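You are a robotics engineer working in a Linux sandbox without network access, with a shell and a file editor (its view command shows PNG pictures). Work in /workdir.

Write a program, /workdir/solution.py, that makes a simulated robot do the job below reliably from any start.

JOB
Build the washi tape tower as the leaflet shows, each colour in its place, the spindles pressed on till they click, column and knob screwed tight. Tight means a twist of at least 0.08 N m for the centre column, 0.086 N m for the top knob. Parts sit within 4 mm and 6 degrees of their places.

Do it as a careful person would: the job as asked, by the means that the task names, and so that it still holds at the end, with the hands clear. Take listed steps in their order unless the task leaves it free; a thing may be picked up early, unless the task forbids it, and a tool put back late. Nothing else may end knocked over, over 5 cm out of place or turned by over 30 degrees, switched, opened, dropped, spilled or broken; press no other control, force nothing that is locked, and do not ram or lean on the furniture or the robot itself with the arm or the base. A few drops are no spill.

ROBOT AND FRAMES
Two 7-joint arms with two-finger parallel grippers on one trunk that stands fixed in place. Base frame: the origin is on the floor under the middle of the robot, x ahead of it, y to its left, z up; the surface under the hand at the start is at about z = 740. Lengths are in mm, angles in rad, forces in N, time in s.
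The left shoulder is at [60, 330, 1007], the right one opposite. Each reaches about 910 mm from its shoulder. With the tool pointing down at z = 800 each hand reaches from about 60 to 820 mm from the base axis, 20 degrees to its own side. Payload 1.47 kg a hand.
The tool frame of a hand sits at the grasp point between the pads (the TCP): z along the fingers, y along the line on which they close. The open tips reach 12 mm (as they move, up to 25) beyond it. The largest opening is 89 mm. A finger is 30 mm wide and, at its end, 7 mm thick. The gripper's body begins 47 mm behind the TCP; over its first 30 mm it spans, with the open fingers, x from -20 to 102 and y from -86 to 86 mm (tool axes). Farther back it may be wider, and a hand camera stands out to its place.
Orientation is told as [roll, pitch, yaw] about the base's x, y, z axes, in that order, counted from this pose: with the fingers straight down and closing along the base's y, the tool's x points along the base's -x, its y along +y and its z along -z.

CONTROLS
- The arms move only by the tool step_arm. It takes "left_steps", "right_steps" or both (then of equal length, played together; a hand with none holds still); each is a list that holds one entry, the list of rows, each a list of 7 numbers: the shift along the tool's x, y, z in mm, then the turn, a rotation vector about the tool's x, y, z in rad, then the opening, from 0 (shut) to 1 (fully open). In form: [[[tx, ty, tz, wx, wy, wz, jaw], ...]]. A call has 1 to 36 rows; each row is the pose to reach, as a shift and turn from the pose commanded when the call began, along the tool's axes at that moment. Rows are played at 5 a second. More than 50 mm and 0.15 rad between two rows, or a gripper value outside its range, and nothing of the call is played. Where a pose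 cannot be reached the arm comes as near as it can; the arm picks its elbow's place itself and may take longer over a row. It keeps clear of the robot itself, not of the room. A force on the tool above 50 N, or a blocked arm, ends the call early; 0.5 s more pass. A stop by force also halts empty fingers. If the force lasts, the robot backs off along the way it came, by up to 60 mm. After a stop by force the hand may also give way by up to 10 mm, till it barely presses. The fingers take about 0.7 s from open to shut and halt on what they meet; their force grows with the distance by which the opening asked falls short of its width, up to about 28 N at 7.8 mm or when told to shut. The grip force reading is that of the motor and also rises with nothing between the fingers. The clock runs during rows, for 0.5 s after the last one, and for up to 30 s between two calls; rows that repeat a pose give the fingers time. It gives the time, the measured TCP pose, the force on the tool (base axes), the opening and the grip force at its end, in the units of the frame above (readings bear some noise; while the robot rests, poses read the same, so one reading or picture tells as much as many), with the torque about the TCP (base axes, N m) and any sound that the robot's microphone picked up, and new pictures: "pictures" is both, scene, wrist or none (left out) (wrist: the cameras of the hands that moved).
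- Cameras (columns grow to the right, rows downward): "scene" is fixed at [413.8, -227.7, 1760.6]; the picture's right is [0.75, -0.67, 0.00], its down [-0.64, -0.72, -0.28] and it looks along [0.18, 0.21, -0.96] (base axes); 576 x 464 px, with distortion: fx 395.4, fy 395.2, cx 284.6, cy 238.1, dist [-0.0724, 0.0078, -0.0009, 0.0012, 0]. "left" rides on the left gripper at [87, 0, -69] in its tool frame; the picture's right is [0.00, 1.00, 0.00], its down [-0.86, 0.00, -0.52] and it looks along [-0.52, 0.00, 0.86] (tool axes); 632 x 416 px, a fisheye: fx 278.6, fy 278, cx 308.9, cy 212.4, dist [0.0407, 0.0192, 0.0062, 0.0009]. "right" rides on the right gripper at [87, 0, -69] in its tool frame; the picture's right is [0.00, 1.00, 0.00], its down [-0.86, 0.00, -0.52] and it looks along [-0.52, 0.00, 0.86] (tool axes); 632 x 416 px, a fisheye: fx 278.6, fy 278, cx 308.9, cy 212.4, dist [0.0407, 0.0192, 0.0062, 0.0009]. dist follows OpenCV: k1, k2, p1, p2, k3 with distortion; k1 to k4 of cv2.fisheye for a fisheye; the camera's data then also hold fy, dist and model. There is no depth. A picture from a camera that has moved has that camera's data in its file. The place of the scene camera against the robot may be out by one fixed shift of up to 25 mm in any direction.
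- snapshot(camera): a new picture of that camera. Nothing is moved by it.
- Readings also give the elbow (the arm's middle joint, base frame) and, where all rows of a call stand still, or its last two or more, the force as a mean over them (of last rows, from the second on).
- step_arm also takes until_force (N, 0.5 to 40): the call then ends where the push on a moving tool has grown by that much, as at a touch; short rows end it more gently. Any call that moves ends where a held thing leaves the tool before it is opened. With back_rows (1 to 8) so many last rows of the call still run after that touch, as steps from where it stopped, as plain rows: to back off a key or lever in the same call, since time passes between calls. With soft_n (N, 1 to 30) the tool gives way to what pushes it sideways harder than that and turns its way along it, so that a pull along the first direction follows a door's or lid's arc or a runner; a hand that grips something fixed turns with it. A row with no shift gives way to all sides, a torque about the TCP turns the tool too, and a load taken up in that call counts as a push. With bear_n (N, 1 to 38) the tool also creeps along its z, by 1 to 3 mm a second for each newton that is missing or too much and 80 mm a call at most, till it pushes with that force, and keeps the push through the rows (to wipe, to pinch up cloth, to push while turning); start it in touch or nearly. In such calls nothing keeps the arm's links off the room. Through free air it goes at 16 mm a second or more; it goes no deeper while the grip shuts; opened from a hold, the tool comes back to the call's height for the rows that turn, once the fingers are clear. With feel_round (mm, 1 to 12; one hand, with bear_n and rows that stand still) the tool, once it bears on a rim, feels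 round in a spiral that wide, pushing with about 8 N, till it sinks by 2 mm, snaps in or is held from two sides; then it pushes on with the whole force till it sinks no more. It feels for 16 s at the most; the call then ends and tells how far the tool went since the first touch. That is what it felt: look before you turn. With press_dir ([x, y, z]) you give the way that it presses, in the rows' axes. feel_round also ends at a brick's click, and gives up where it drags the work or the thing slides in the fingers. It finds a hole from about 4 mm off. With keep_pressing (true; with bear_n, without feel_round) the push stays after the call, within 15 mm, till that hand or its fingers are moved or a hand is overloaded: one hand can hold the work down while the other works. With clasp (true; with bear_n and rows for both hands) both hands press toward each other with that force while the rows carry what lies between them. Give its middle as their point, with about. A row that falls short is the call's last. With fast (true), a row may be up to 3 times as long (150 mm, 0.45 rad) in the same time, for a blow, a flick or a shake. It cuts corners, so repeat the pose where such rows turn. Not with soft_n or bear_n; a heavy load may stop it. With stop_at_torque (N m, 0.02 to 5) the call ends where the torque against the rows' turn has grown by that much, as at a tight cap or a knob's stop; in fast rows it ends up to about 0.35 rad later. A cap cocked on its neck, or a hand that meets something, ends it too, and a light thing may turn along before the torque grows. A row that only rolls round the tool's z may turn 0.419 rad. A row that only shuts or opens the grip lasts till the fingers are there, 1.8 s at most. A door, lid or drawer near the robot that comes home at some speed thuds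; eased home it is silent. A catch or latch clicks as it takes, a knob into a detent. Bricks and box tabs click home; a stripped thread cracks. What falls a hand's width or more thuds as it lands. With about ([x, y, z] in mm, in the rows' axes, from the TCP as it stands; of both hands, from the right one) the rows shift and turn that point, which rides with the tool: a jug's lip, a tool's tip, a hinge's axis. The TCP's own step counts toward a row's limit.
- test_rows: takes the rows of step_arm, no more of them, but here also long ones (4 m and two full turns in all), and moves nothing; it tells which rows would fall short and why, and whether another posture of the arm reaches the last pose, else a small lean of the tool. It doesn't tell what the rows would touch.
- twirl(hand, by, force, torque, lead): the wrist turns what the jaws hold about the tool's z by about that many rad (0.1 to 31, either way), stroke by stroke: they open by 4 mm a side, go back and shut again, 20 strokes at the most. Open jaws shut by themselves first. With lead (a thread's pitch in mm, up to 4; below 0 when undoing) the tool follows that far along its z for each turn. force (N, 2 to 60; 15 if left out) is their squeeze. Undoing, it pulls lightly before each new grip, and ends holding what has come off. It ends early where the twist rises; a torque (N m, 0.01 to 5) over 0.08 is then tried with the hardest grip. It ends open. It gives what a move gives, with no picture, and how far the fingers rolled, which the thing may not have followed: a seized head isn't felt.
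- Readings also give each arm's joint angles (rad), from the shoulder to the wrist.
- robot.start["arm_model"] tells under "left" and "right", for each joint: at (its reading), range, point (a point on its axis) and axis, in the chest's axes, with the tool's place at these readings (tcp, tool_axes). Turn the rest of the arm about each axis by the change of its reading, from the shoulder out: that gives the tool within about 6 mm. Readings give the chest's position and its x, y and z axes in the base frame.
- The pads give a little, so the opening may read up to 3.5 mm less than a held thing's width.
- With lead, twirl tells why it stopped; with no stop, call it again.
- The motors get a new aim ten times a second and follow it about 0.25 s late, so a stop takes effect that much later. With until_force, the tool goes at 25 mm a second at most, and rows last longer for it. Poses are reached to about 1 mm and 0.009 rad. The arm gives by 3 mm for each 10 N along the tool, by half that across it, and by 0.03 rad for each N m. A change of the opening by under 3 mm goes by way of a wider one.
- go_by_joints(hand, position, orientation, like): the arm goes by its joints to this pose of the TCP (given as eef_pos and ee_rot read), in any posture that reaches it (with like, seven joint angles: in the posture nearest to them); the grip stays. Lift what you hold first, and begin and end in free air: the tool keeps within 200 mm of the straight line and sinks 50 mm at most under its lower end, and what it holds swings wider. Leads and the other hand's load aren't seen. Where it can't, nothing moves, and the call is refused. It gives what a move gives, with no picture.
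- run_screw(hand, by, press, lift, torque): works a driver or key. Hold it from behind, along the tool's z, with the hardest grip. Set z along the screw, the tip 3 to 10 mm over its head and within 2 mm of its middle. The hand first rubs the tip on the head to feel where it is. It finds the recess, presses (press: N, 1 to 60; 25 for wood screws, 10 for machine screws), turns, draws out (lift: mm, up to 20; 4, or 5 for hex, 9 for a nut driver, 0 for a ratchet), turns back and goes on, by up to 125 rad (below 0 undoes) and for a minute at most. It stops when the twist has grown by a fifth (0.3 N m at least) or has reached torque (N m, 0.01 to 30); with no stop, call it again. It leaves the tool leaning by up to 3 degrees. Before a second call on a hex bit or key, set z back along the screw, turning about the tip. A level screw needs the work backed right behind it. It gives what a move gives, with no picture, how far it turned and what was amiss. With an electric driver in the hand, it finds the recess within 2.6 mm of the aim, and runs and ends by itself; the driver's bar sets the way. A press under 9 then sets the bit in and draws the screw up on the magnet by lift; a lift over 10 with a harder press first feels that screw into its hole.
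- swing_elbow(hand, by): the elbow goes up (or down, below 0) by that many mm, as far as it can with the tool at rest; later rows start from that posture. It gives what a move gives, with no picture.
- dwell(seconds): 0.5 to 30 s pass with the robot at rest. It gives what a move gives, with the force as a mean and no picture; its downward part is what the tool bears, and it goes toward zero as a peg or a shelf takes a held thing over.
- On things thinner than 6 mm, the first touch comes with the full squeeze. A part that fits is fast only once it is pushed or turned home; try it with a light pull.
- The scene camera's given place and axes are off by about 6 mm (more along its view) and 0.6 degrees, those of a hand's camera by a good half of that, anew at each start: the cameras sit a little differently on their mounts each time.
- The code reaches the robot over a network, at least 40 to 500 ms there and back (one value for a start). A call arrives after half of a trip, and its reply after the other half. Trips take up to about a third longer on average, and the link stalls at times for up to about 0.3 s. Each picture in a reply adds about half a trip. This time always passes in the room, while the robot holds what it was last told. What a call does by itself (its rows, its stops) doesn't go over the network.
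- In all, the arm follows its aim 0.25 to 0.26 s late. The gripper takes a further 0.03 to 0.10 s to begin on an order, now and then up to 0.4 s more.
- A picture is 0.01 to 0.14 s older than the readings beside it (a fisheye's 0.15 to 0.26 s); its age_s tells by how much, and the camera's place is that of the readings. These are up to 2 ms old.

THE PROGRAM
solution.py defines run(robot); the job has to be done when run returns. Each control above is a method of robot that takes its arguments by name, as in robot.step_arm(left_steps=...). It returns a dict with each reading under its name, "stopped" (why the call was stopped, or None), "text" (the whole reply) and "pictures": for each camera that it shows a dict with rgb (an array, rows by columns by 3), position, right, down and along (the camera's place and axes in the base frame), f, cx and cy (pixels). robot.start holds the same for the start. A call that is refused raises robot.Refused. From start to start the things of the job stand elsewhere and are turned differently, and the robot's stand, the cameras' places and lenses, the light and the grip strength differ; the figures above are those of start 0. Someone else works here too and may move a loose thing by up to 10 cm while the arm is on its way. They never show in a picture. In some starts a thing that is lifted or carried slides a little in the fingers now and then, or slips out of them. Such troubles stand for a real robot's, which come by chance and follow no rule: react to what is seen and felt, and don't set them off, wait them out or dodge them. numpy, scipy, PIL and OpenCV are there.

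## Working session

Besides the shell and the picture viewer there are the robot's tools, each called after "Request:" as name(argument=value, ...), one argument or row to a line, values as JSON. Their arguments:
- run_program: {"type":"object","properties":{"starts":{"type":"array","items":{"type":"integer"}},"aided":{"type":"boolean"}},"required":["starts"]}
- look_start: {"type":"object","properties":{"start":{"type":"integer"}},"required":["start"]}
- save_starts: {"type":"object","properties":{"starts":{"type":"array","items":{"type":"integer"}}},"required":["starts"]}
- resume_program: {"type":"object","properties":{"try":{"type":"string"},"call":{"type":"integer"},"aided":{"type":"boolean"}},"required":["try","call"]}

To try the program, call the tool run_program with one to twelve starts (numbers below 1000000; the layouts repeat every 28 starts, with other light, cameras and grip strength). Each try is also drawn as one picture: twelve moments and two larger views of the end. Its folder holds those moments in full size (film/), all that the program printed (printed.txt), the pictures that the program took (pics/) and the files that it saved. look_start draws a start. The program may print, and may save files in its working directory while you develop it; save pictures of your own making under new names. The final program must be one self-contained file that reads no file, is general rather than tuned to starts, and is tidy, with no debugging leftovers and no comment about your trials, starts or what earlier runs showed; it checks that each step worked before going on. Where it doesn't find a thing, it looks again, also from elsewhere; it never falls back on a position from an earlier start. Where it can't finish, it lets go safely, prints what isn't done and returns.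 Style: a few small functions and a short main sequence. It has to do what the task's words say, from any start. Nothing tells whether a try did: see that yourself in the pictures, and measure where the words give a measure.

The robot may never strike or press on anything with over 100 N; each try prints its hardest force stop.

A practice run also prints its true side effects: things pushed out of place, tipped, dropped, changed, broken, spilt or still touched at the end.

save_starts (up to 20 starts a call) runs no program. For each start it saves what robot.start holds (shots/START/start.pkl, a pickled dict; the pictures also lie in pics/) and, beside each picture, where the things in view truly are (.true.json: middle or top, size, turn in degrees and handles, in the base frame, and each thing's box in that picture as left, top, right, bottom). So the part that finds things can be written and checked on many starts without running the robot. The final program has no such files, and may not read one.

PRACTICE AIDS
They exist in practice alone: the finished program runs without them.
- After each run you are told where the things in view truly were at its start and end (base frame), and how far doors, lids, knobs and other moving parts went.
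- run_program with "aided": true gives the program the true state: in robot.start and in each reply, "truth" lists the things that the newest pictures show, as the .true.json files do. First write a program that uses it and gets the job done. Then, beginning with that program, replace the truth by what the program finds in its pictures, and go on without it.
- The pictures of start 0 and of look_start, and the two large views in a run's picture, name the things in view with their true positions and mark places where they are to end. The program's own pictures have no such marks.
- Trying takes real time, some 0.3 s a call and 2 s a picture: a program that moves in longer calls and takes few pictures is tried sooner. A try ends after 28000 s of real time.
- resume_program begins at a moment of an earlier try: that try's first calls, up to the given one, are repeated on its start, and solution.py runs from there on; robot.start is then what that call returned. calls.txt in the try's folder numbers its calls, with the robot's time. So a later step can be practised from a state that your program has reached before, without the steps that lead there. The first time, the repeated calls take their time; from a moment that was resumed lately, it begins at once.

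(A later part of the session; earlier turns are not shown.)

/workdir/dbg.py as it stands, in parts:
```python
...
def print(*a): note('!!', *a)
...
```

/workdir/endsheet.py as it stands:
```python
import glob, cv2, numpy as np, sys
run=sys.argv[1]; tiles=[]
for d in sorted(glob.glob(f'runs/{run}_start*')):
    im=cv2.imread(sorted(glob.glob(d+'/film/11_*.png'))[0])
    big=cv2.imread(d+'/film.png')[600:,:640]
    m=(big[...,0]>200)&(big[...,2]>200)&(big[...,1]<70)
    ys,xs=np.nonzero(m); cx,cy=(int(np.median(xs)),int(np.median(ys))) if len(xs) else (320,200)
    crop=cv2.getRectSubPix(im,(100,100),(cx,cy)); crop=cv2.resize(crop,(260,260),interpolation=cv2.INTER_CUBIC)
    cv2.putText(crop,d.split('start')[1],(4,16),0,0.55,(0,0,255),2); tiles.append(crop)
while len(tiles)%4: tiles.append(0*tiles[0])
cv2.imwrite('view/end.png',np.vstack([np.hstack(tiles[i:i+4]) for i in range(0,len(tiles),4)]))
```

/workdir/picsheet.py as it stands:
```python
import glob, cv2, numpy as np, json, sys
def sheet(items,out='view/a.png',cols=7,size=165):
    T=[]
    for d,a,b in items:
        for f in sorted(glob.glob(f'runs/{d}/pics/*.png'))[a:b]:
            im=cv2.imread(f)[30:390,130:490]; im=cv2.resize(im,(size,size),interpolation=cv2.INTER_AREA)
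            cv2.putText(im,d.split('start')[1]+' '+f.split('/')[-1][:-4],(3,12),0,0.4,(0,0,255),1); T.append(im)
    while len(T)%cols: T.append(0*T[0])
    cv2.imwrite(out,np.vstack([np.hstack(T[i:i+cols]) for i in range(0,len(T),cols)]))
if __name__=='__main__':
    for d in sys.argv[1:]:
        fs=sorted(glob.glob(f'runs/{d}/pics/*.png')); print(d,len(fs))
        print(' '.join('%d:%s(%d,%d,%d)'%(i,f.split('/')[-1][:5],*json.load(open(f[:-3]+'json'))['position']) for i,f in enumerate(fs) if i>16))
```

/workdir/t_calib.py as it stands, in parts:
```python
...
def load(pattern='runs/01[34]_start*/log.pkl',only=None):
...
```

Request:
run_program(
  starts=[3043,3044,3046,3048,3049,3025,3028,3029,3031,3034,3045,3047],
)

```text
start 3043: the program ran to its end; ended at 1000 s after 373 calls; force stops 0; side effects: none; picture: runs/028_start3043/film.png
truly, at the start (base frame, mm): tower base middle [626.0, 44.0, 767.0], turned -85.0 degrees; new washi roll middle [559.0, 195.0, 756.0], turned -24.0 degrees; new washi roll middle [485.0, 430.0, 747.0], turned -45.0 degrees; new washi roll middle [446.0, 343.0, 753.0], turned -67.0 degrees; new washi roll middle [755.0, 181.0, 756.0], turned -35.0 degrees; new washi roll middle [463.0, 173.0, 756.0], turned -69.0 degrees; new washi roll middle [687.0, 256.0, 756.0], turned -115.0 degrees; new washi roll middle [471.0, 10.0, 756.0], turned -165.0 degrees; new washi roll middle [465.0, 244.0, 756.0], turned 63.0 degrees; new washi roll middle [648.0, 364.0, 754.0], turned 99.0 degrees; three-armed crown middle [596.0, -151.0, 753.0], turned 172.0 degrees; brass collar middle [639.0, 180.0, 753.0], turned -105.0 degrees; centre column middle [773.0, 32.0, 790.0], turned -38.0 degrees; tape spindle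 middle [409.0, 38.0, 774.0], turned -161.0 degrees; tape spindle middle [409.0, -44.0, 774.0], turned -165.0 degrees; tape spindle middle [339.0, -114.0, 774.0], turned -4.0 degrees
truly, at the end (base frame, mm): tower base middle [626.0, 44.0, 767.0], turned -85.0 degrees; new washi roll middle [647.0, 89.0, 780.0], turned -127.0 degrees; new washi roll middle [649.0, 90.0, 795.0], turned -133.0 degrees; new washi roll middle [648.0, 89.0, 810.0], turned -130.0 degrees; new washi roll middle [577.0, 41.0, 780.0], turned -55.0 degrees; new washi roll middle [576.0, 39.0, 795.0], turned -71.0 degrees; new washi roll middle [575.0, 41.0, 810.0], turned -134.0 degrees; new washi roll middle [656.0, 2.0, 780.0], turned 113.0 degrees; new washi roll middle [654.0, 2.0, 795.0], turned 40.0 degrees; new washi roll middle [654.0, 4.0, 810.0], turned 89.0 degrees; three-armed crown middle [631.0, 56.0, 833.0], turned 155.0 degrees; brass collar middle [625.0, 45.0, 842.0], turned -121.0 degrees; centre column middle [626.0, 44.0, 814.0], turned -58.0 degrees; tape spindle middle [655.0, 3.0, 806.0], turned -154.0 degrees; tape spindle middle [576.0, 40.0, 806.0], turned -137.0 degrees; tape spindle middle [647.0, 90.0, 806.0], turned -122.0 degrees
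Trying again: the fingers did not get hold of the knob.
The tower is built.

start 3044: the program ran to its end; ended at 1003 s after 338 calls; force stops 0; side effects: none; picture: runs/028_start3044/film.png
truly, at the start (base frame, mm): tower base middle [682.0, -89.0, 767.0], turned -90.0 degrees; new washi roll middle [587.0, 109.0, 756.0], turned 21.0 degrees; new washi roll middle [718.0, 36.0, 756.0], turned 0.0 degrees; new washi roll middle [621.0, 217.0, 754.0], turned -124.0 degrees; new washi roll middle [766.0, 275.0, 747.0], turned -12.0 degrees; new washi roll middle [495.0, 272.0, 747.0], turned 158.0 degrees; new washi roll middle [815.0, 96.0, 756.0], turned 1.0 degrees; new washi roll middle [695.0, 190.0, 756.0], turned 161.0 degrees; new washi roll middle [420.0, -127.0, 747.0], turned -25.0 degrees; new washi roll middle [361.0, 60.0, 747.0], turned 23.0 degrees; three-armed crown middle [700.0, -369.0, 753.0], turned 167.0 degrees; brass collar middle [470.0, 53.0, 744.0], turned 79.0 degrees; centre column middle [804.0, -78.0, 790.0], turned 158.0 degrees; tape spindle middle [466.0, -295.0, 774.0], turned 100.0 degrees; tape spindle middle [581.0, -464.0, 774.0], turned -16.0 degrees; tape spindle middle [570.0, -193.0, 782.0], turned -100.0 degrees
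truly, at the end (base frame, mm): tower base middle [682.0, -88.0, 767.0], turned -90.0 degrees; new washi roll middle [706.0, -45.0, 780.0], turned 35.0 degrees; new washi roll middle [707.0, -45.0, 795.0], turned 4.0 degrees; new washi roll middle [707.0, -44.0, 810.0], turned 176.0 degrees; new washi roll middle [632.0, -88.0, 780.0], turned -37.0 degrees; new washi roll middle [632.0, -89.0, 795.0], turned 124.0 degrees; new washi roll middle [632.0, -89.0, 810.0], turned 9.0 degrees; new washi roll middle [706.0, -132.0, 780.0], turned -146.0 degrees; new washi roll middle [707.0, -131.0, 795.0], turned -89.0 degrees; new washi roll middle [707.0, -131.0, 810.0], turned -60.0 degrees; three-armed crown middle [688.0, -77.0, 833.0], turned 150.0 degrees; centre column middle [682.0, -88.0, 814.0], turned -150.0 degrees; tape spindle middle [632.0, -88.0, 806.0], turned 100.0 degrees; tape spindle middle [707.0, -45.0, 806.0], turned 40.0 degrees; tape spindle middle [707.0, -132.0, 806.0], turned -137.0 degrees; top knob middle [682.0, -88.0, 859.0], turned -162.0 degrees
The tower is built.

start 3046: the program ran to its end; ended at 1041 s after 356 calls; force stops 0; side effects: none; picture: runs/028_start3046/film.png
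truly, at the start (base frame, mm): tower base middle [632.0, -89.0, 767.0], turned -90.0 degrees; new washi roll middle [412.0, -103.0, 747.0], turned -149.0 degrees; new washi roll middle [580.0, 159.0, 756.0], turned -85.0 degrees; new washi roll middle [645.0, 181.0, 756.0], turned -111.0 degrees; new washi roll middle [766.0, 15.0, 756.0], turned -157.0 degrees; new washi roll middle [537.0, 46.0, 756.0], turned 128.0 degrees; new washi roll middle [732.0, 153.0, 756.0], turned -15.0 degrees; new washi roll middle [608.0, 271.0, 747.0], turned -55.0 degrees; new washi roll middle [375.0, 14.0, 747.0], turned 73.0 degrees; new washi roll middle [519.0, 273.0, 747.0], turned -10.0 degrees; three-armed crown middle [718.0, -329.0, 753.0], turned 96.0 degrees; brass collar middle [568.0, -211.0, 753.0], turned -101.0 degrees; centre column middle [705.0, 32.0, 790.0], turned 71.0 degrees; tape spindle middle [494.0, -367.0, 782.0], turned 162.0 degrees; tape spindle middle [507.0, -320.0, 782.0], turned -8.0 degrees; tape spindle middle [596.0, -438.0, 774.0], turned -130.0 degrees
truly, at the end (base frame, mm): tower base middle [632.0, -89.0, 767.0], turned -90.0 degrees; new washi roll middle [656.0, -44.0, 780.0], turned -108.0 degrees; new washi roll middle [657.0, -46.0, 795.0], turned -134.0 degrees; new washi roll middle [657.0, -45.0, 810.0], turned -171.0 degrees; new washi roll middle [582.0, -89.0, 780.0], turned -166.0 degrees; new washi roll middle [582.0, -90.0, 795.0], turned 116.0 degrees; new washi roll middle [581.0, -89.0, 810.0], turned -22.0 degrees; new washi roll middle [658.0, -132.0, 780.0], turned -28.0 degrees; new washi roll middle [657.0, -132.0, 795.0], turned -2.0 degrees; new washi roll middle [656.0, -132.0, 810.0], turned -149.0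 degrees; three-armed crown middle [638.0, -78.0, 833.0], turned 150.0 degrees; brass collar middle [632.0, -89.0, 842.0], turned -90.0 degrees; centre column middle [632.0, -89.0, 814.0], turned 62.0 degrees; tape spindle middle [582.0, -89.0, 806.0], turned -174.0 degrees; tape spindle middle [657.0, -132.0, 806.0], turned 31.0 degrees; tape spindle middle [657.0, -45.0, 806.0], turned -84.0 degrees
Trying again: the black roll has shifted in the fingers.
The tower is built.

start 3048: the program ran to its end; ended at 885 s after 301 calls; force stops 0; side effects: none; picture: runs/028_start3048/film.png
truly, at the start (base frame, mm): tower base middle [682.0, 61.0, 767.0], turned -90.0 degrees; new washi roll middle [637.0, 376.0, 752.0], turned -85.0 degrees; new washi roll middle [817.0, 157.0, 756.0], turned -82.0 degrees; new washi roll middle [517.0, 376.0, 752.0], turned 63.0 degrees; new washi roll middle [847.0, 411.0, 747.0], turned -86.0 degrees; new washi roll middle [616.0, 223.0, 756.0], turned -118.0 degrees; new washi roll middle [757.0, 179.0, 756.0], turned 180.0 degrees; new washi roll middle [517.0, 265.0, 756.0], turned 164.0 degrees; new washi roll middle [542.0, -118.0, 756.0], turned -49.0 degrees; new washi roll middle [736.0, 429.0, 747.0], turned 66.0 degrees; three-armed crown middle [755.0, -307.0, 744.0], turned 62.0 degrees; brass collar middle [538.0, 147.0, 753.0], turned 169.0 degrees; centre column middle [794.0, 74.0, 790.0], turned 166.0 degrees; tape spindle middle [660.0, -61.0, 782.0], turned 112.0 degrees; tape spindle middle [613.0, -151.0, 782.0], turned 0.0 degrees; tape spindle middle [465.0, 52.0, 774.0], turned 126.0 degrees
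truly, at the end (base frame, mm): tower base middle [682.0, 61.0, 767.0], turned -90.0 degrees; new washi roll middle [708.0, 105.0, 780.0], turned -99.0 degrees; new washi roll middle [707.0, 104.0, 795.0], turned -173.0 degrees; new washi roll middle [707.0, 104.0, 810.0], turned 35.0 degrees; new washi roll middle [632.0, 61.0, 780.0], turned -107.0 degrees; new washi roll middle [631.0, 61.0, 795.0], turned -133.0 degrees; new washi roll middle [632.0, 63.0, 810.0], turned 162.0 degrees; new washi roll middle [708.0, 19.0, 780.0], turned -83.0 degrees; new washi roll middle [707.0, 18.0, 795.0], turned -37.0 degrees; new washi roll middle [706.0, 18.0, 810.0], turned 25.0 degrees; three-armed crown middle [688.0, 51.0, 833.0], turned 30.0 degrees; brass collar middle [681.0, 62.0, 842.0], turned 171.0 degrees; centre column middle [682.0, 61.0, 814.0], turned -170.0 degrees; tape spindle middle [707.0, 18.0, 806.0], turned 108.0 degrees; tape spindle middle [707.0, 105.0, 806.0], turned 67.0 degrees; tape spindle middle [632.0, 61.0, 806.0], turned 128.0 degrees
The tower is built.

start 3049: the program ran to its end; ended at 1002 s after 356 calls; force stops 0; side effects: none; picture: runs/028_start3049/film.png
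truly, at the start (base frame, mm): tower base middle [632.0, -39.0, 767.0], turned -90.0 degrees; new washi roll middle [420.0, 181.0, 747.0], turned 164.0 degrees; new washi roll middle [740.0, 278.0, 752.0], turned 31.0 degrees; new washi roll middle [415.0, -29.0, 747.0], turned -66.0 degrees; new washi roll middle [557.0, 201.0, 756.0], turned -102.0 degrees; new washi roll middle [620.0, 272.0, 753.0], turned 174.0 degrees; new washi roll middle [769.0, -144.0, 756.0], turned -154.0 degrees; new washi roll middle [754.0, 3.0, 756.0], turned -164.0 degrees; new washi roll middle [424.0, 75.0, 747.0], turned -171.0 degrees; new washi roll middle [689.0, 152.0, 756.0], turned 132.0 degrees; three-armed crown middle [685.0, -244.0, 753.0], turned -90.0 degrees; brass collar middle [518.0, -285.0, 753.0], turned 124.0 degrees; centre column middle [620.0, 75.0, 790.0], turned 113.0 degrees; tape spindle middle [438.0, -129.0, 774.0], turned 6.0 degrees; tape spindle middle [603.0, -281.0, 782.0], turned -15.0 degrees; tape spindle middle [516.0, 58.0, 782.0], turned -31.0 degrees
truly, at the end (base frame, mm): tower base middle [632.0, -39.0, 767.0], turned -90.0 degrees; new washi roll middle [657.0, 5.0, 780.0], turned 80.0 degrees; new washi roll middle [657.0, 3.0, 795.0], turned 5.0 degrees; new washi roll middle [657.0, 6.0, 810.0], turned -60.0 degrees; new washi roll middle [582.0, -38.0, 780.0], turned -115.0 degrees; new washi roll middle [581.0, -39.0, 795.0], turned 116.0 degrees; new washi roll middle [582.0, -40.0, 810.0], turned -153.0 degrees; new washi roll middle [658.0, -82.0, 780.0], turned -108.0 degrees; new washi roll middle [657.0, -81.0, 795.0], turned 143.0 degrees; new washi roll middle [658.0, -82.0, 810.0], turned 119.0 degrees; three-armed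 crown middle [620.0, -39.0, 833.0], turned -90.0 degrees; brass collar middle [631.0, -39.0, 842.0], turned 164.0 degrees; centre column middle [632.0, -39.0, 814.0], turned 103.0 degrees; tape spindle middle [582.0, -39.0, 806.0], turned 15.0 degrees; tape spindle middle [657.0, 4.0, 806.0], turned 4.0 degrees; tape spindle middle [657.0, -82.0, 806.0], turned -29.0 degrees
The tower is built.

start 3025: the program ran to its end; ended at 1188 s after 416 calls; force stops 0; side effects: none; picture: runs/028_start3025/film.png
truly, at the start (base frame, mm): tower base middle [632.0, 11.0, 767.0], turned -90.0 degrees; new washi roll middle [829.0, 343.0, 747.0], turned -152.0 degrees; new washi roll middle [666.0, 135.0, 756.0], turned -159.0 degrees; new washi roll middle [560.0, 264.0, 756.0], turned 169.0 degrees; new washi roll middle [635.0, 361.0, 747.0], turned -12.0 degrees; new washi roll middle [399.0, -103.0, 747.0], turned 4.0 degrees; new washi roll middle [765.0, 25.0, 756.0], turned -51.0 degrees; new washi roll middle [389.0, 149.0, 747.0], turned -178.0 degrees; new washi roll middle [455.0, 34.0, 754.0], turned 164.0 degrees; new washi roll middle [454.0, 225.0, 754.0], turned 155.0 degrees; three-armed crown middle [669.0, -243.0, 753.0], turned -54.0 degrees; brass collar middle [448.0, 91.0, 744.0], turned 88.0 degrees; centre column middle [779.0, -239.0, 790.0], turned -170.0 degrees; tape spindle middle [373.0, -165.0, 774.0], turned -94.0 degrees; tape spindle middle [542.0, -335.0, 774.0], turned 136.0 degrees; tape spindle middle [428.0, -146.0, 754.0], turned 89.0 degrees
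truly, at the end (base frame, mm): tower base middle [631.0, 13.0, 767.0], turned -91.0 degrees; new washi roll middle [657.0, 56.0, 780.0], turned 91.0 degrees; new washi roll middle [658.0, 55.0, 795.0], turned -179.0 degrees; new washi roll middle [658.0, 55.0, 810.0], turned 101.0 degrees; new washi roll middle [581.0, 14.0, 780.0], turned 59.0 degrees; new washi roll middle [581.0, 14.0, 795.0], turned 30.0 degrees; new washi roll middle [582.0, 14.0, 810.0], turned -42.0 degrees; new washi roll middle [656.0, -32.0, 780.0], turned 146.0 degrees; new washi roll middle [655.0, -32.0, 795.0], turned 133.0 degrees; new washi roll middle [655.0, -30.0, 810.0], turned -134.0 degrees; three-armed crown middle [618.0, 12.0, 833.0], turned -91.0 degrees; brass collar middle [630.0, 13.0, 842.0], turned 85.0 degrees; centre column middle [631.0, 13.0, 814.0], turned -147.0 degrees; tape spindle middle [655.0, -31.0, 806.0], turned -127.0 degrees; tape spindle middle [581.0, 14.0, 806.0], turned 165.0 degrees; tape spindle middle [657.0, 55.0, 806.0], turned -77.0 degrees
Trying again: the green roll does not go home.
Trying again: the green roll is not in the fingers as it should be.
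Trying again: the fingers did not get hold of the collar.
The tower is built.

start 3028: the program ran to its end; ended at 1049 s after 398 calls; force stops 0; side effects: none; picture: runs/028_start3028/film.png
truly, at the start (base frame, mm): tower base middle [632.0, -39.0, 767.0], turned -90.0 degrees; new washi roll middle [554.0, -165.0, 756.0], turned -24.0 degrees; new washi roll middle [615.0, 156.0, 756.0], turned 104.0 degrees; new washi roll middle [551.0, 226.0, 756.0], turned 162.0 degrees; new washi roll middle [799.0, 239.0, 752.0], turned 162.0 degrees; new washi roll middle [721.0, 227.0, 756.0], turned 147.0 degrees; new washi roll middle [732.0, 146.0, 756.0], turned 90.0 degrees; new washi roll middle [409.0, 14.0, 747.0], turned -147.0 degrees; new washi roll middle [448.0, 241.0, 753.0], turned -137.0 degrees; new washi roll middle [515.0, 95.0, 756.0], turned -38.0 degrees; three-armed crown middle [726.0, -236.0, 753.0], turned -15.0 degrees; brass collar middle [539.0, -386.0, 744.0], turned 163.0 degrees; centre column middle [417.0, -139.0, 781.0], turned -9.0 degrees; tape spindle middle [672.0, -331.0, 782.0], turned 27.0 degrees; tape spindle middle [626.0, -244.0, 782.0], turned 174.0 degrees; tape spindle middle [596.0, 85.0, 782.0], turned -133.0 degrees
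truly, at the end (base frame, mm): tower base middle [632.0, -39.0, 767.0], turned -90.0 degrees; new washi roll middle [658.0, 4.0, 780.0], turned 8.0 degrees; new washi roll middle [656.0, 3.0, 795.0], turned 130.0 degrees; new washi roll middle [658.0, 4.0, 810.0], turned 89.0 degrees; new washi roll middle [582.0, -39.0, 780.0], turned 158.0 degrees; new washi roll middle [582.0, -39.0, 795.0], turned 123.0 degrees; new washi roll middle [583.0, -39.0, 810.0], turned 78.0 degrees; new washi roll middle [657.0, -81.0, 780.0], turned -87.0 degrees; new washi roll middle [657.0, -83.0, 795.0], turned -45.0 degrees; new washi roll middle [657.0, -81.0, 810.0], turned -90.0 degrees; three-armed crown middle [638.0, -50.0, 833.0], turned 30.0 degrees; brass collar middle [631.0, -39.0, 842.0], turned -162.0 degrees; centre column middle [632.0, -39.0, 814.0], turned -2.0 degrees; tape spindle middle [657.0, 5.0, 806.0], turned 63.0 degrees; tape spindle middle [582.0, -39.0, 806.0], turned -167.0 degrees; tape spindle middle [657.0, -82.0, 806.0], turned 162.0 degrees
Trying again: the knob is not where it was.
The tower is built.

start 3029: the program ran to its end; ended at 1203 s after 415 calls; force stops 0; side effects: none; picture: runs/028_start3029/film.png
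truly, at the start (base frame, mm): tower base middle [632.0, -139.0, 767.0], turned -90.0 degrees; new washi roll middle [500.0, 175.0, 752.0], turned -30.0 degrees; new washi roll middle [732.0, -27.0, 756.0], turned 90.0 degrees; new washi roll middle [508.0, -142.0, 756.0], turned 2.0 degrees; new washi roll middle [666.0, 115.0, 756.0], turned -76.0 degrees; new washi roll middle [309.0, 6.0, 747.0], turned -40.0 degrees; new washi roll middle [391.0, 34.0, 747.0], turned 78.0 degrees; new washi roll middle [496.0, 77.0, 756.0], turned 33.0 degrees; new washi roll middle [423.0, -58.0, 747.0], turned -138.0 degrees; new washi roll middle [821.0, 200.0, 747.0], turned -69.0 degrees; three-armed crown middle [648.0, -438.0, 753.0], turned 106.0 degrees; brass collar middle [517.0, -45.0, 753.0], turned 1.0 degrees; centre column middle [364.0, -263.0, 781.0], turned -160.0 degrees; tape spindle middle [530.0, -424.0, 782.0], turned 69.0 degrees; tape spindle middle [407.0, -353.0, 754.0], turned 92.0 degrees; tape spindle middle [414.0, -246.0, 754.0], turned -97.0 degrees
truly, at the end (base frame, mm): tower base middle [631.0, -139.0, 767.0], turned -90.0 degrees; new washi roll middle [657.0, -94.0, 780.0], turned 150.0 degrees; new washi roll middle [655.0, -95.0, 795.0], turned 92.0 degrees; new washi roll middle [656.0, -96.0, 810.0], turned 46.0 degrees; new washi roll middle [582.0, -140.0, 780.0], turned -58.0 degrees; new washi roll middle [581.0, -140.0, 795.0], turned -76.0 degrees; new washi roll middle [581.0, -139.0, 810.0], turned 85.0 degrees; new washi roll middle [658.0, -181.0, 780.0], turned -62.0 degrees; new washi roll middle [657.0, -182.0, 795.0], turned -168.0 degrees; new washi roll middle [656.0, -181.0, 810.0], turned -107.0 degrees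; three-armed crown middle [638.0, -129.0, 833.0], turned 150.0 degrees; brass collar middle [632.0, -139.0, 842.0], turned -16.0 degrees; centre column middle [631.0, -139.0, 814.0], turned -153.0 degrees; tape spindle middle [657.0, -182.0, 806.0], turned 43.0 degrees; tape spindle middle [656.0, -95.0, 806.0], turned -90.0 degrees; tape spindle middle [581.0, -139.0, 806.0], turned -70.0 degrees
Trying again: the spindle has swung in the fingers.
Trying again: the spindle has swung in the fingers.
The tower is built.

start 3031: the program ran to its end; ended at 1116 s after 403 calls; force stops 0; side effects: none; picture: runs/028_start3031/film.png
truly, at the start (base frame, mm): tower base middle [632.0, -39.0, 767.0], turned -90.0 degrees; new washi roll middle [448.0, 179.0, 753.0], turned -99.0 degrees; new washi roll middle [356.0, 72.0, 747.0], turned -20.0 degrees; new washi roll middle [369.0, 228.0, 747.0], turned -28.0 degrees; new washi roll middle [742.0, 107.0, 756.0], turned 145.0 degrees; new washi roll middle [551.0, 143.0, 756.0], turned -8.0 degrees; new washi roll middle [880.0, 261.0, 747.0], turned -84.0 degrees; new washi roll middle [770.0, 10.0, 756.0], turned 27.0 degrees; new washi roll middle [416.0, -74.0, 747.0], turned -104.0 degrees; new washi roll middle [523.0, 270.0, 753.0], turned 162.0 degrees; three-armed crown middle [734.0, -228.0, 753.0], turned -176.0 degrees; brass collar middle [555.0, -181.0, 753.0], turned -11.0 degrees; centre column middle [600.0, -399.0, 781.0], turned -34.0 degrees; tape spindle middle [419.0, -144.0, 754.0], turned 95.0 degrees; tape spindle middle [555.0, -254.0, 782.0], turned 84.0 degrees; tape spindle middle [500.0, -68.0, 782.0], turned -112.0 degrees
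truly, at the end (base frame, mm): tower base middle [632.0, -39.0, 767.0], turned -90.0 degrees; new washi roll middle [657.0, 3.0, 780.0], turned -30.0 degrees; new washi roll middle [656.0, 5.0, 795.0], turned -65.0 degrees; new washi roll middle [657.0, 5.0, 810.0], turned -97.0 degrees; new washi roll middle [582.0, -40.0, 780.0], turned 148.0 degrees; new washi roll middle [582.0, -39.0, 795.0], turned -17.0 degrees; new washi roll middle [581.0, -38.0, 810.0], turned -85.0 degrees; new washi roll middle [658.0, -82.0, 780.0], turned 114.0 degrees; new washi roll middle [656.0, -81.0, 795.0], turned -171.0 degrees; new washi roll middle [657.0, -81.0, 810.0], turned -14.0 degrees; three-armed crown middle [639.0, -28.0, 833.0], turned 150.0 degrees; brass collar middle [632.0, -38.0, 842.0], turned 4.0 degrees; centre column middle [632.0, -39.0, 814.0], turned 8.0 degrees; tape spindle middle [657.0, 5.0, 806.0], turned -32.0 degrees; tape spindle middle [582.0, -39.0, 806.0], turned 97.0 degrees; tape spindle middle [657.0, -82.0, 806.0], turned -170.0 degrees
Trying again: the fingers did not get hold of the spindle.
The tower is built.

start 3034: the program ran to its end; ended at 1056 s after 388 calls; force stops 0; side effects: none; picture: runs/028_start3034/film.png
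truly, at the start (base frame, mm): tower base middle [638.0, -47.0, 767.0], turned 87.0 degrees; new washi roll middle [698.0, 270.0, 747.0], turned 108.0 degrees; new washi roll middle [824.0, -22.0, 756.0], turned -18.0 degrees; new washi roll middle [758.0, 100.0, 756.0], turned -21.0 degrees; new washi roll middle [797.0, 195.0, 756.0], turned 130.0 degrees; new washi roll middle [552.0, 95.0, 756.0], turned -79.0 degrees; new washi roll middle [632.0, 164.0, 756.0], turned -48.0 degrees; new washi roll middle [491.0, -20.0, 752.0], turned 172.0 degrees; new washi roll middle [471.0, 209.0, 747.0], turned -101.0 degrees; new washi roll middle [627.0, 269.0, 747.0], turned -102.0 degrees; three-armed crown middle [783.0, -294.0, 753.0], turned 21.0 degrees; brass collar middle [618.0, 94.0, 753.0], turned 29.0 degrees; centre column middle [567.0, -437.0, 749.0], turned 178.0 degrees; tape spindle middle [412.0, -231.0, 774.0], turned -165.0 degrees; tape spindle middle [473.0, -148.0, 754.0], turned -87.0 degrees; tape spindle middle [519.0, -337.0, 782.0], turned -13.0 degrees
truly, at the end (base frame, mm): tower base middle [638.0, -47.0, 767.0], turned 87.0 degrees; new washi roll middle [611.0, -90.0, 780.0], turned 13.0 degrees; new washi roll middle [612.0, -89.0, 795.0], turned 37.0 degrees; new washi roll middle [611.0, -88.0, 810.0], turned -88.0 degrees; new washi roll middle [688.0, -50.0, 780.0], turned 135.0 degrees; new washi roll middle [688.0, -49.0, 795.0], turned -96.0 degrees; new washi roll middle [689.0, -48.0, 810.0], turned 170.0 degrees; new washi roll middle [616.0, -2.0, 780.0], turned 102.0 degrees; new washi roll middle [615.0, -2.0, 795.0], turned -110.0 degrees; new washi roll middle [616.0, -2.0, 810.0], turned -144.0 degrees; three-armed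 crown middle [650.0, -48.0, 833.0], turned 87.0 degrees; brass collar middle [638.0, -47.0, 842.0], turned 20.0 degrees; centre column middle [638.0, -47.0, 814.0], turned -122.0 degrees; tape spindle middle [615.0, -3.0, 806.0], turned -99.0 degrees; tape spindle middle [611.0, -89.0, 806.0], turned -169.0 degrees; tape spindle middle [688.0, -49.0, 806.0], turned 16.0 degrees
The tower is built.

start 3045: the program ran to its end; ended at 1262 s after 420 calls; force stops 0; side effects: none; picture: runs/028_start3045/film.png
truly, at the start (base frame, mm): tower base middle [632.0, 11.0, 767.0], turned -90.0 degrees; new washi roll middle [755.0, -76.0, 756.0], turned -14.0 degrees; new washi roll middle [741.0, 285.0, 756.0], turned 95.0 degrees; new washi roll middle [716.0, 142.0, 756.0], turned 135.0 degrees; new washi roll middle [593.0, 355.0, 747.0], turned 20.0 degrees; new washi roll middle [682.0, 382.0, 747.0], turned -19.0 degrees; new washi roll middle [772.0, 381.0, 747.0], turned -67.0 degrees; new washi roll middle [428.0, 98.0, 747.0], turned -137.0 degrees; new washi roll middle [571.0, -150.0, 756.0], turned -167.0 degrees; new washi roll middle [338.0, 155.0, 747.0], turned 83.0 degrees; three-armed crown middle [685.0, -194.0, 753.0], turned -90.0 degrees; brass collar middle [494.0, -84.0, 753.0], turned 147.0 degrees; centre column middle [834.0, -211.0, 750.0], turned 91.0 degrees; tape spindle middle [355.0, -169.0, 774.0], turned 121.0 degrees; tape spindle middle [715.0, -332.0, 754.0], turned 178.0 degrees; tape spindle middle [617.0, 125.0, 782.0], turned 172.0 degrees
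truly, at the end (base frame, mm): tower base middle [632.0, 12.0, 767.0], turned -90.0 degrees; new washi roll middle [656.0, 54.0, 780.0], turned 8.0 degrees; new washi roll middle [657.0, 54.0, 795.0], turned 109.0 degrees; new washi roll middle [657.0, 54.0, 810.0], turned 177.0 degrees; new washi roll middle [581.0, 11.0, 780.0], turned 51.0 degrees; new washi roll middle [581.0, 11.0, 795.0], turned -53.0 degrees; new washi roll middle [581.0, 12.0, 810.0], turned -105.0 degrees; new washi roll middle [657.0, -32.0, 780.0], turned -168.0 degrees; new washi roll middle [657.0, -32.0, 795.0], turned 152.0 degrees; new washi roll middle [656.0, -31.0, 810.0], turned 80.0 degrees; three-armed crown middle [619.0, 11.0, 833.0], turned -90.0 degrees; brass collar middle [632.0, 12.0, 842.0], turned 156.0 degrees; centre column middle [632.0, 12.0, 814.0], turned 106.0 degrees; tape spindle middle [582.0, 12.0, 806.0], turned 128.0 degrees; tape spindle middle [657.0, 55.0, 806.0], turned 44.0 degrees; tape spindle middle [657.0, -32.0, 806.0], turned 163.0 degrees
Trying again: the spindle is not where it was.
Trying again: the black roll is not to be seen on its seat.
Trying again: the fingers did not get hold of the collar.
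The tower is built.

start 3047: the program ran to its end; ended at 1081 s after 357 calls; force stops 0; side effects: none; picture: runs/028_start3047/film.png
truly, at the start (base frame, mm): tower base middle [632.0, -39.0, 767.0], turned -90.0 degrees; new washi roll middle [605.0, 195.0, 756.0], turned -163.0 degrees; new washi roll middle [530.0, -182.0, 756.0], turned -144.0 degrees; new washi roll middle [709.0, 311.0, 747.0], turned -28.0 degrees; new washi roll middle [800.0, 214.0, 752.0], turned -179.0 degrees; new washi roll middle [322.0, 167.0, 747.0], turned 23.0 degrees; new washi roll middle [566.0, 282.0, 747.0], turned -99.0 degrees; new washi roll middle [393.0, 92.0, 747.0], turned 74.0 degrees; new washi roll middle [505.0, -280.0, 756.0], turned 120.0 degrees; new washi roll middle [510.0, -42.0, 756.0], turned -87.0 degrees; three-armed crown middle [553.0, -410.0, 744.0], turned 83.0 degrees; brass collar middle [414.0, -91.0, 744.0], turned 64.0 degrees; centre column middle [698.0, -332.0, 790.0], turned -38.0 degrees; tape spindle middle [447.0, -217.0, 774.0], turned 139.0 degrees; tape spindle middle [430.0, -38.0, 774.0], turned 144.0 degrees; tape spindle middle [419.0, -152.0, 754.0], turned 91.0 degrees
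truly, at the end (base frame, mm): tower base middle [632.0, -39.0, 767.0], turned -90.0 degrees; new washi roll middle [657.0, 4.0, 780.0], turned -111.0 degrees; new washi roll middle [657.0, 5.0, 795.0], turned -125.0 degrees; new washi roll middle [658.0, 4.0, 810.0], turned 1.0 degrees; new washi roll middle [582.0, -39.0, 780.0], turned -164.0 degrees; new washi roll middle [582.0, -39.0, 795.0], turned 18.0 degrees; new washi roll middle [582.0, -40.0, 810.0], turned -61.0 degrees; new washi roll middle [657.0, -82.0, 780.0], turned -38.0 degrees; new washi roll middle [658.0, -83.0, 795.0], turned 89.0 degrees; new washi roll middle [657.0, -82.0, 810.0], turned -102.0 degrees; three-armed crown middle [638.0, -28.0, 833.0], turned 150.0 degrees; brass collar middle [632.0, -38.0, 842.0], turned 56.0 degrees; centre column middle [632.0, -39.0, 814.0], turned -11.0 degrees; tape spindle middle [582.0, -39.0, 806.0], turned 149.0 degrees; tape spindle middle [657.0, -82.0, 806.0], turned 91.0 degrees; tape spindle middle [657.0, 5.0, 806.0], turned -134.0 degrees
The tower is built.
```

```bash
cd /workdir
python endsheet.py 028; python - <<'E'
import glob, json
for s in (3043,3025,3031,3045,3028):
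    fs=sorted(glob.glob(f'runs/028_start{s}/pics/*.png')); P=[json.load(open(f[:-3]+'json'))['position'] for f in fs]
    print(s,len(fs),[i for i in range(17,len(fs)-2) if all(P[i+k][2]>1025 for k in range(3))])
E
```

```text
3043 68 [61]
3025 80 [36, 40, 72]
3031 76 [24, 25, 26, 27, 28, 29, 30, 31, 32]
3045 79 [32, 58, 71]
3028 70 [63]
```

View /workdir/view/end.png

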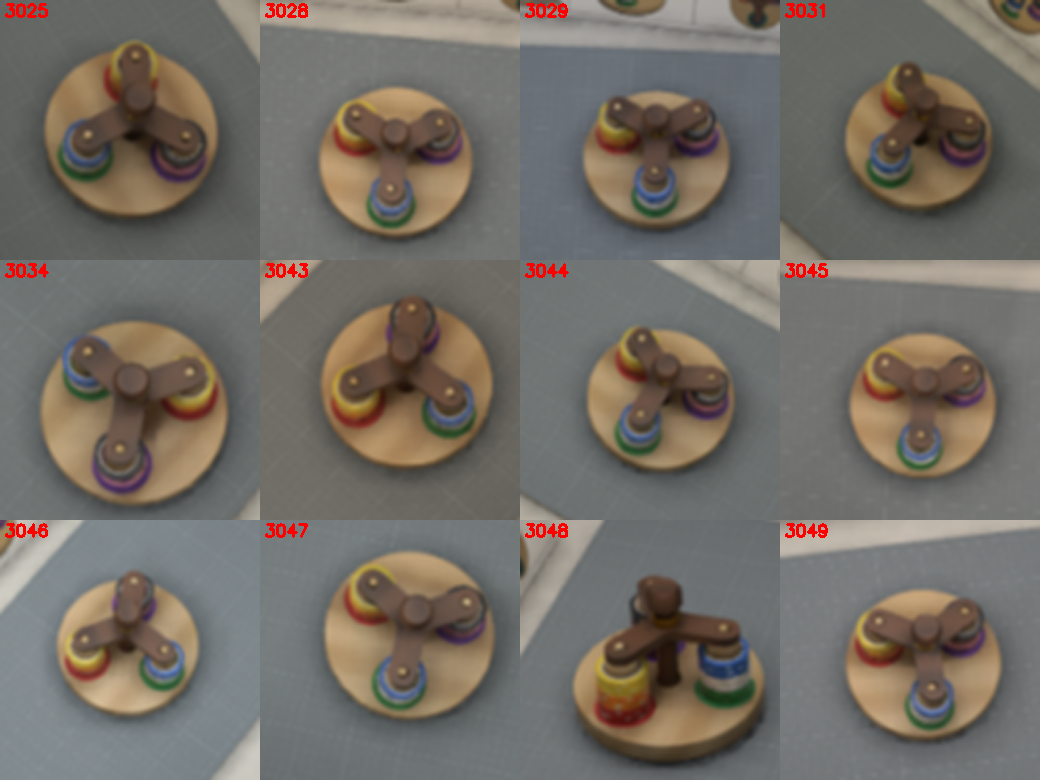

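```bash
cd /workdir && python -c "
from picsheet import *
sheet([('028_start3044',-1,None),('028_start3043',60,63),('028_start3025',34,37),('028_start3025',39,41),('028_start3025',43,46),('028_start3025',71,73),('028_start3031',23,26),('028_start3045',30,33),('028_start3045',56,59),('028_start3045',70,72),('028_start3028',61,64)],cols=7,size=175)"
```

```text
(no output)
```

View /workdir/view/a.png

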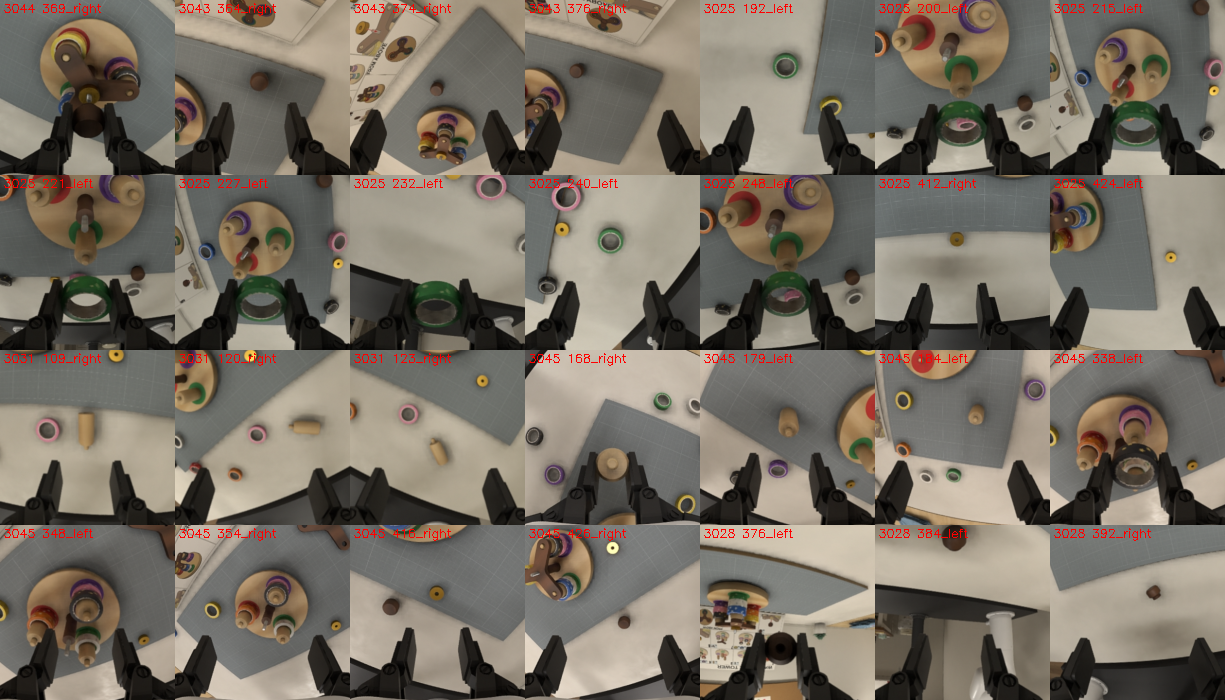

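```bash
cd /workdir
md5sum solution.py final_v3.py
```

```text
a1b7480b280a391f7577183b688d3fa9  solution.py
a1b7480b280a391f7577183b688d3fa9  final_v3.py
```

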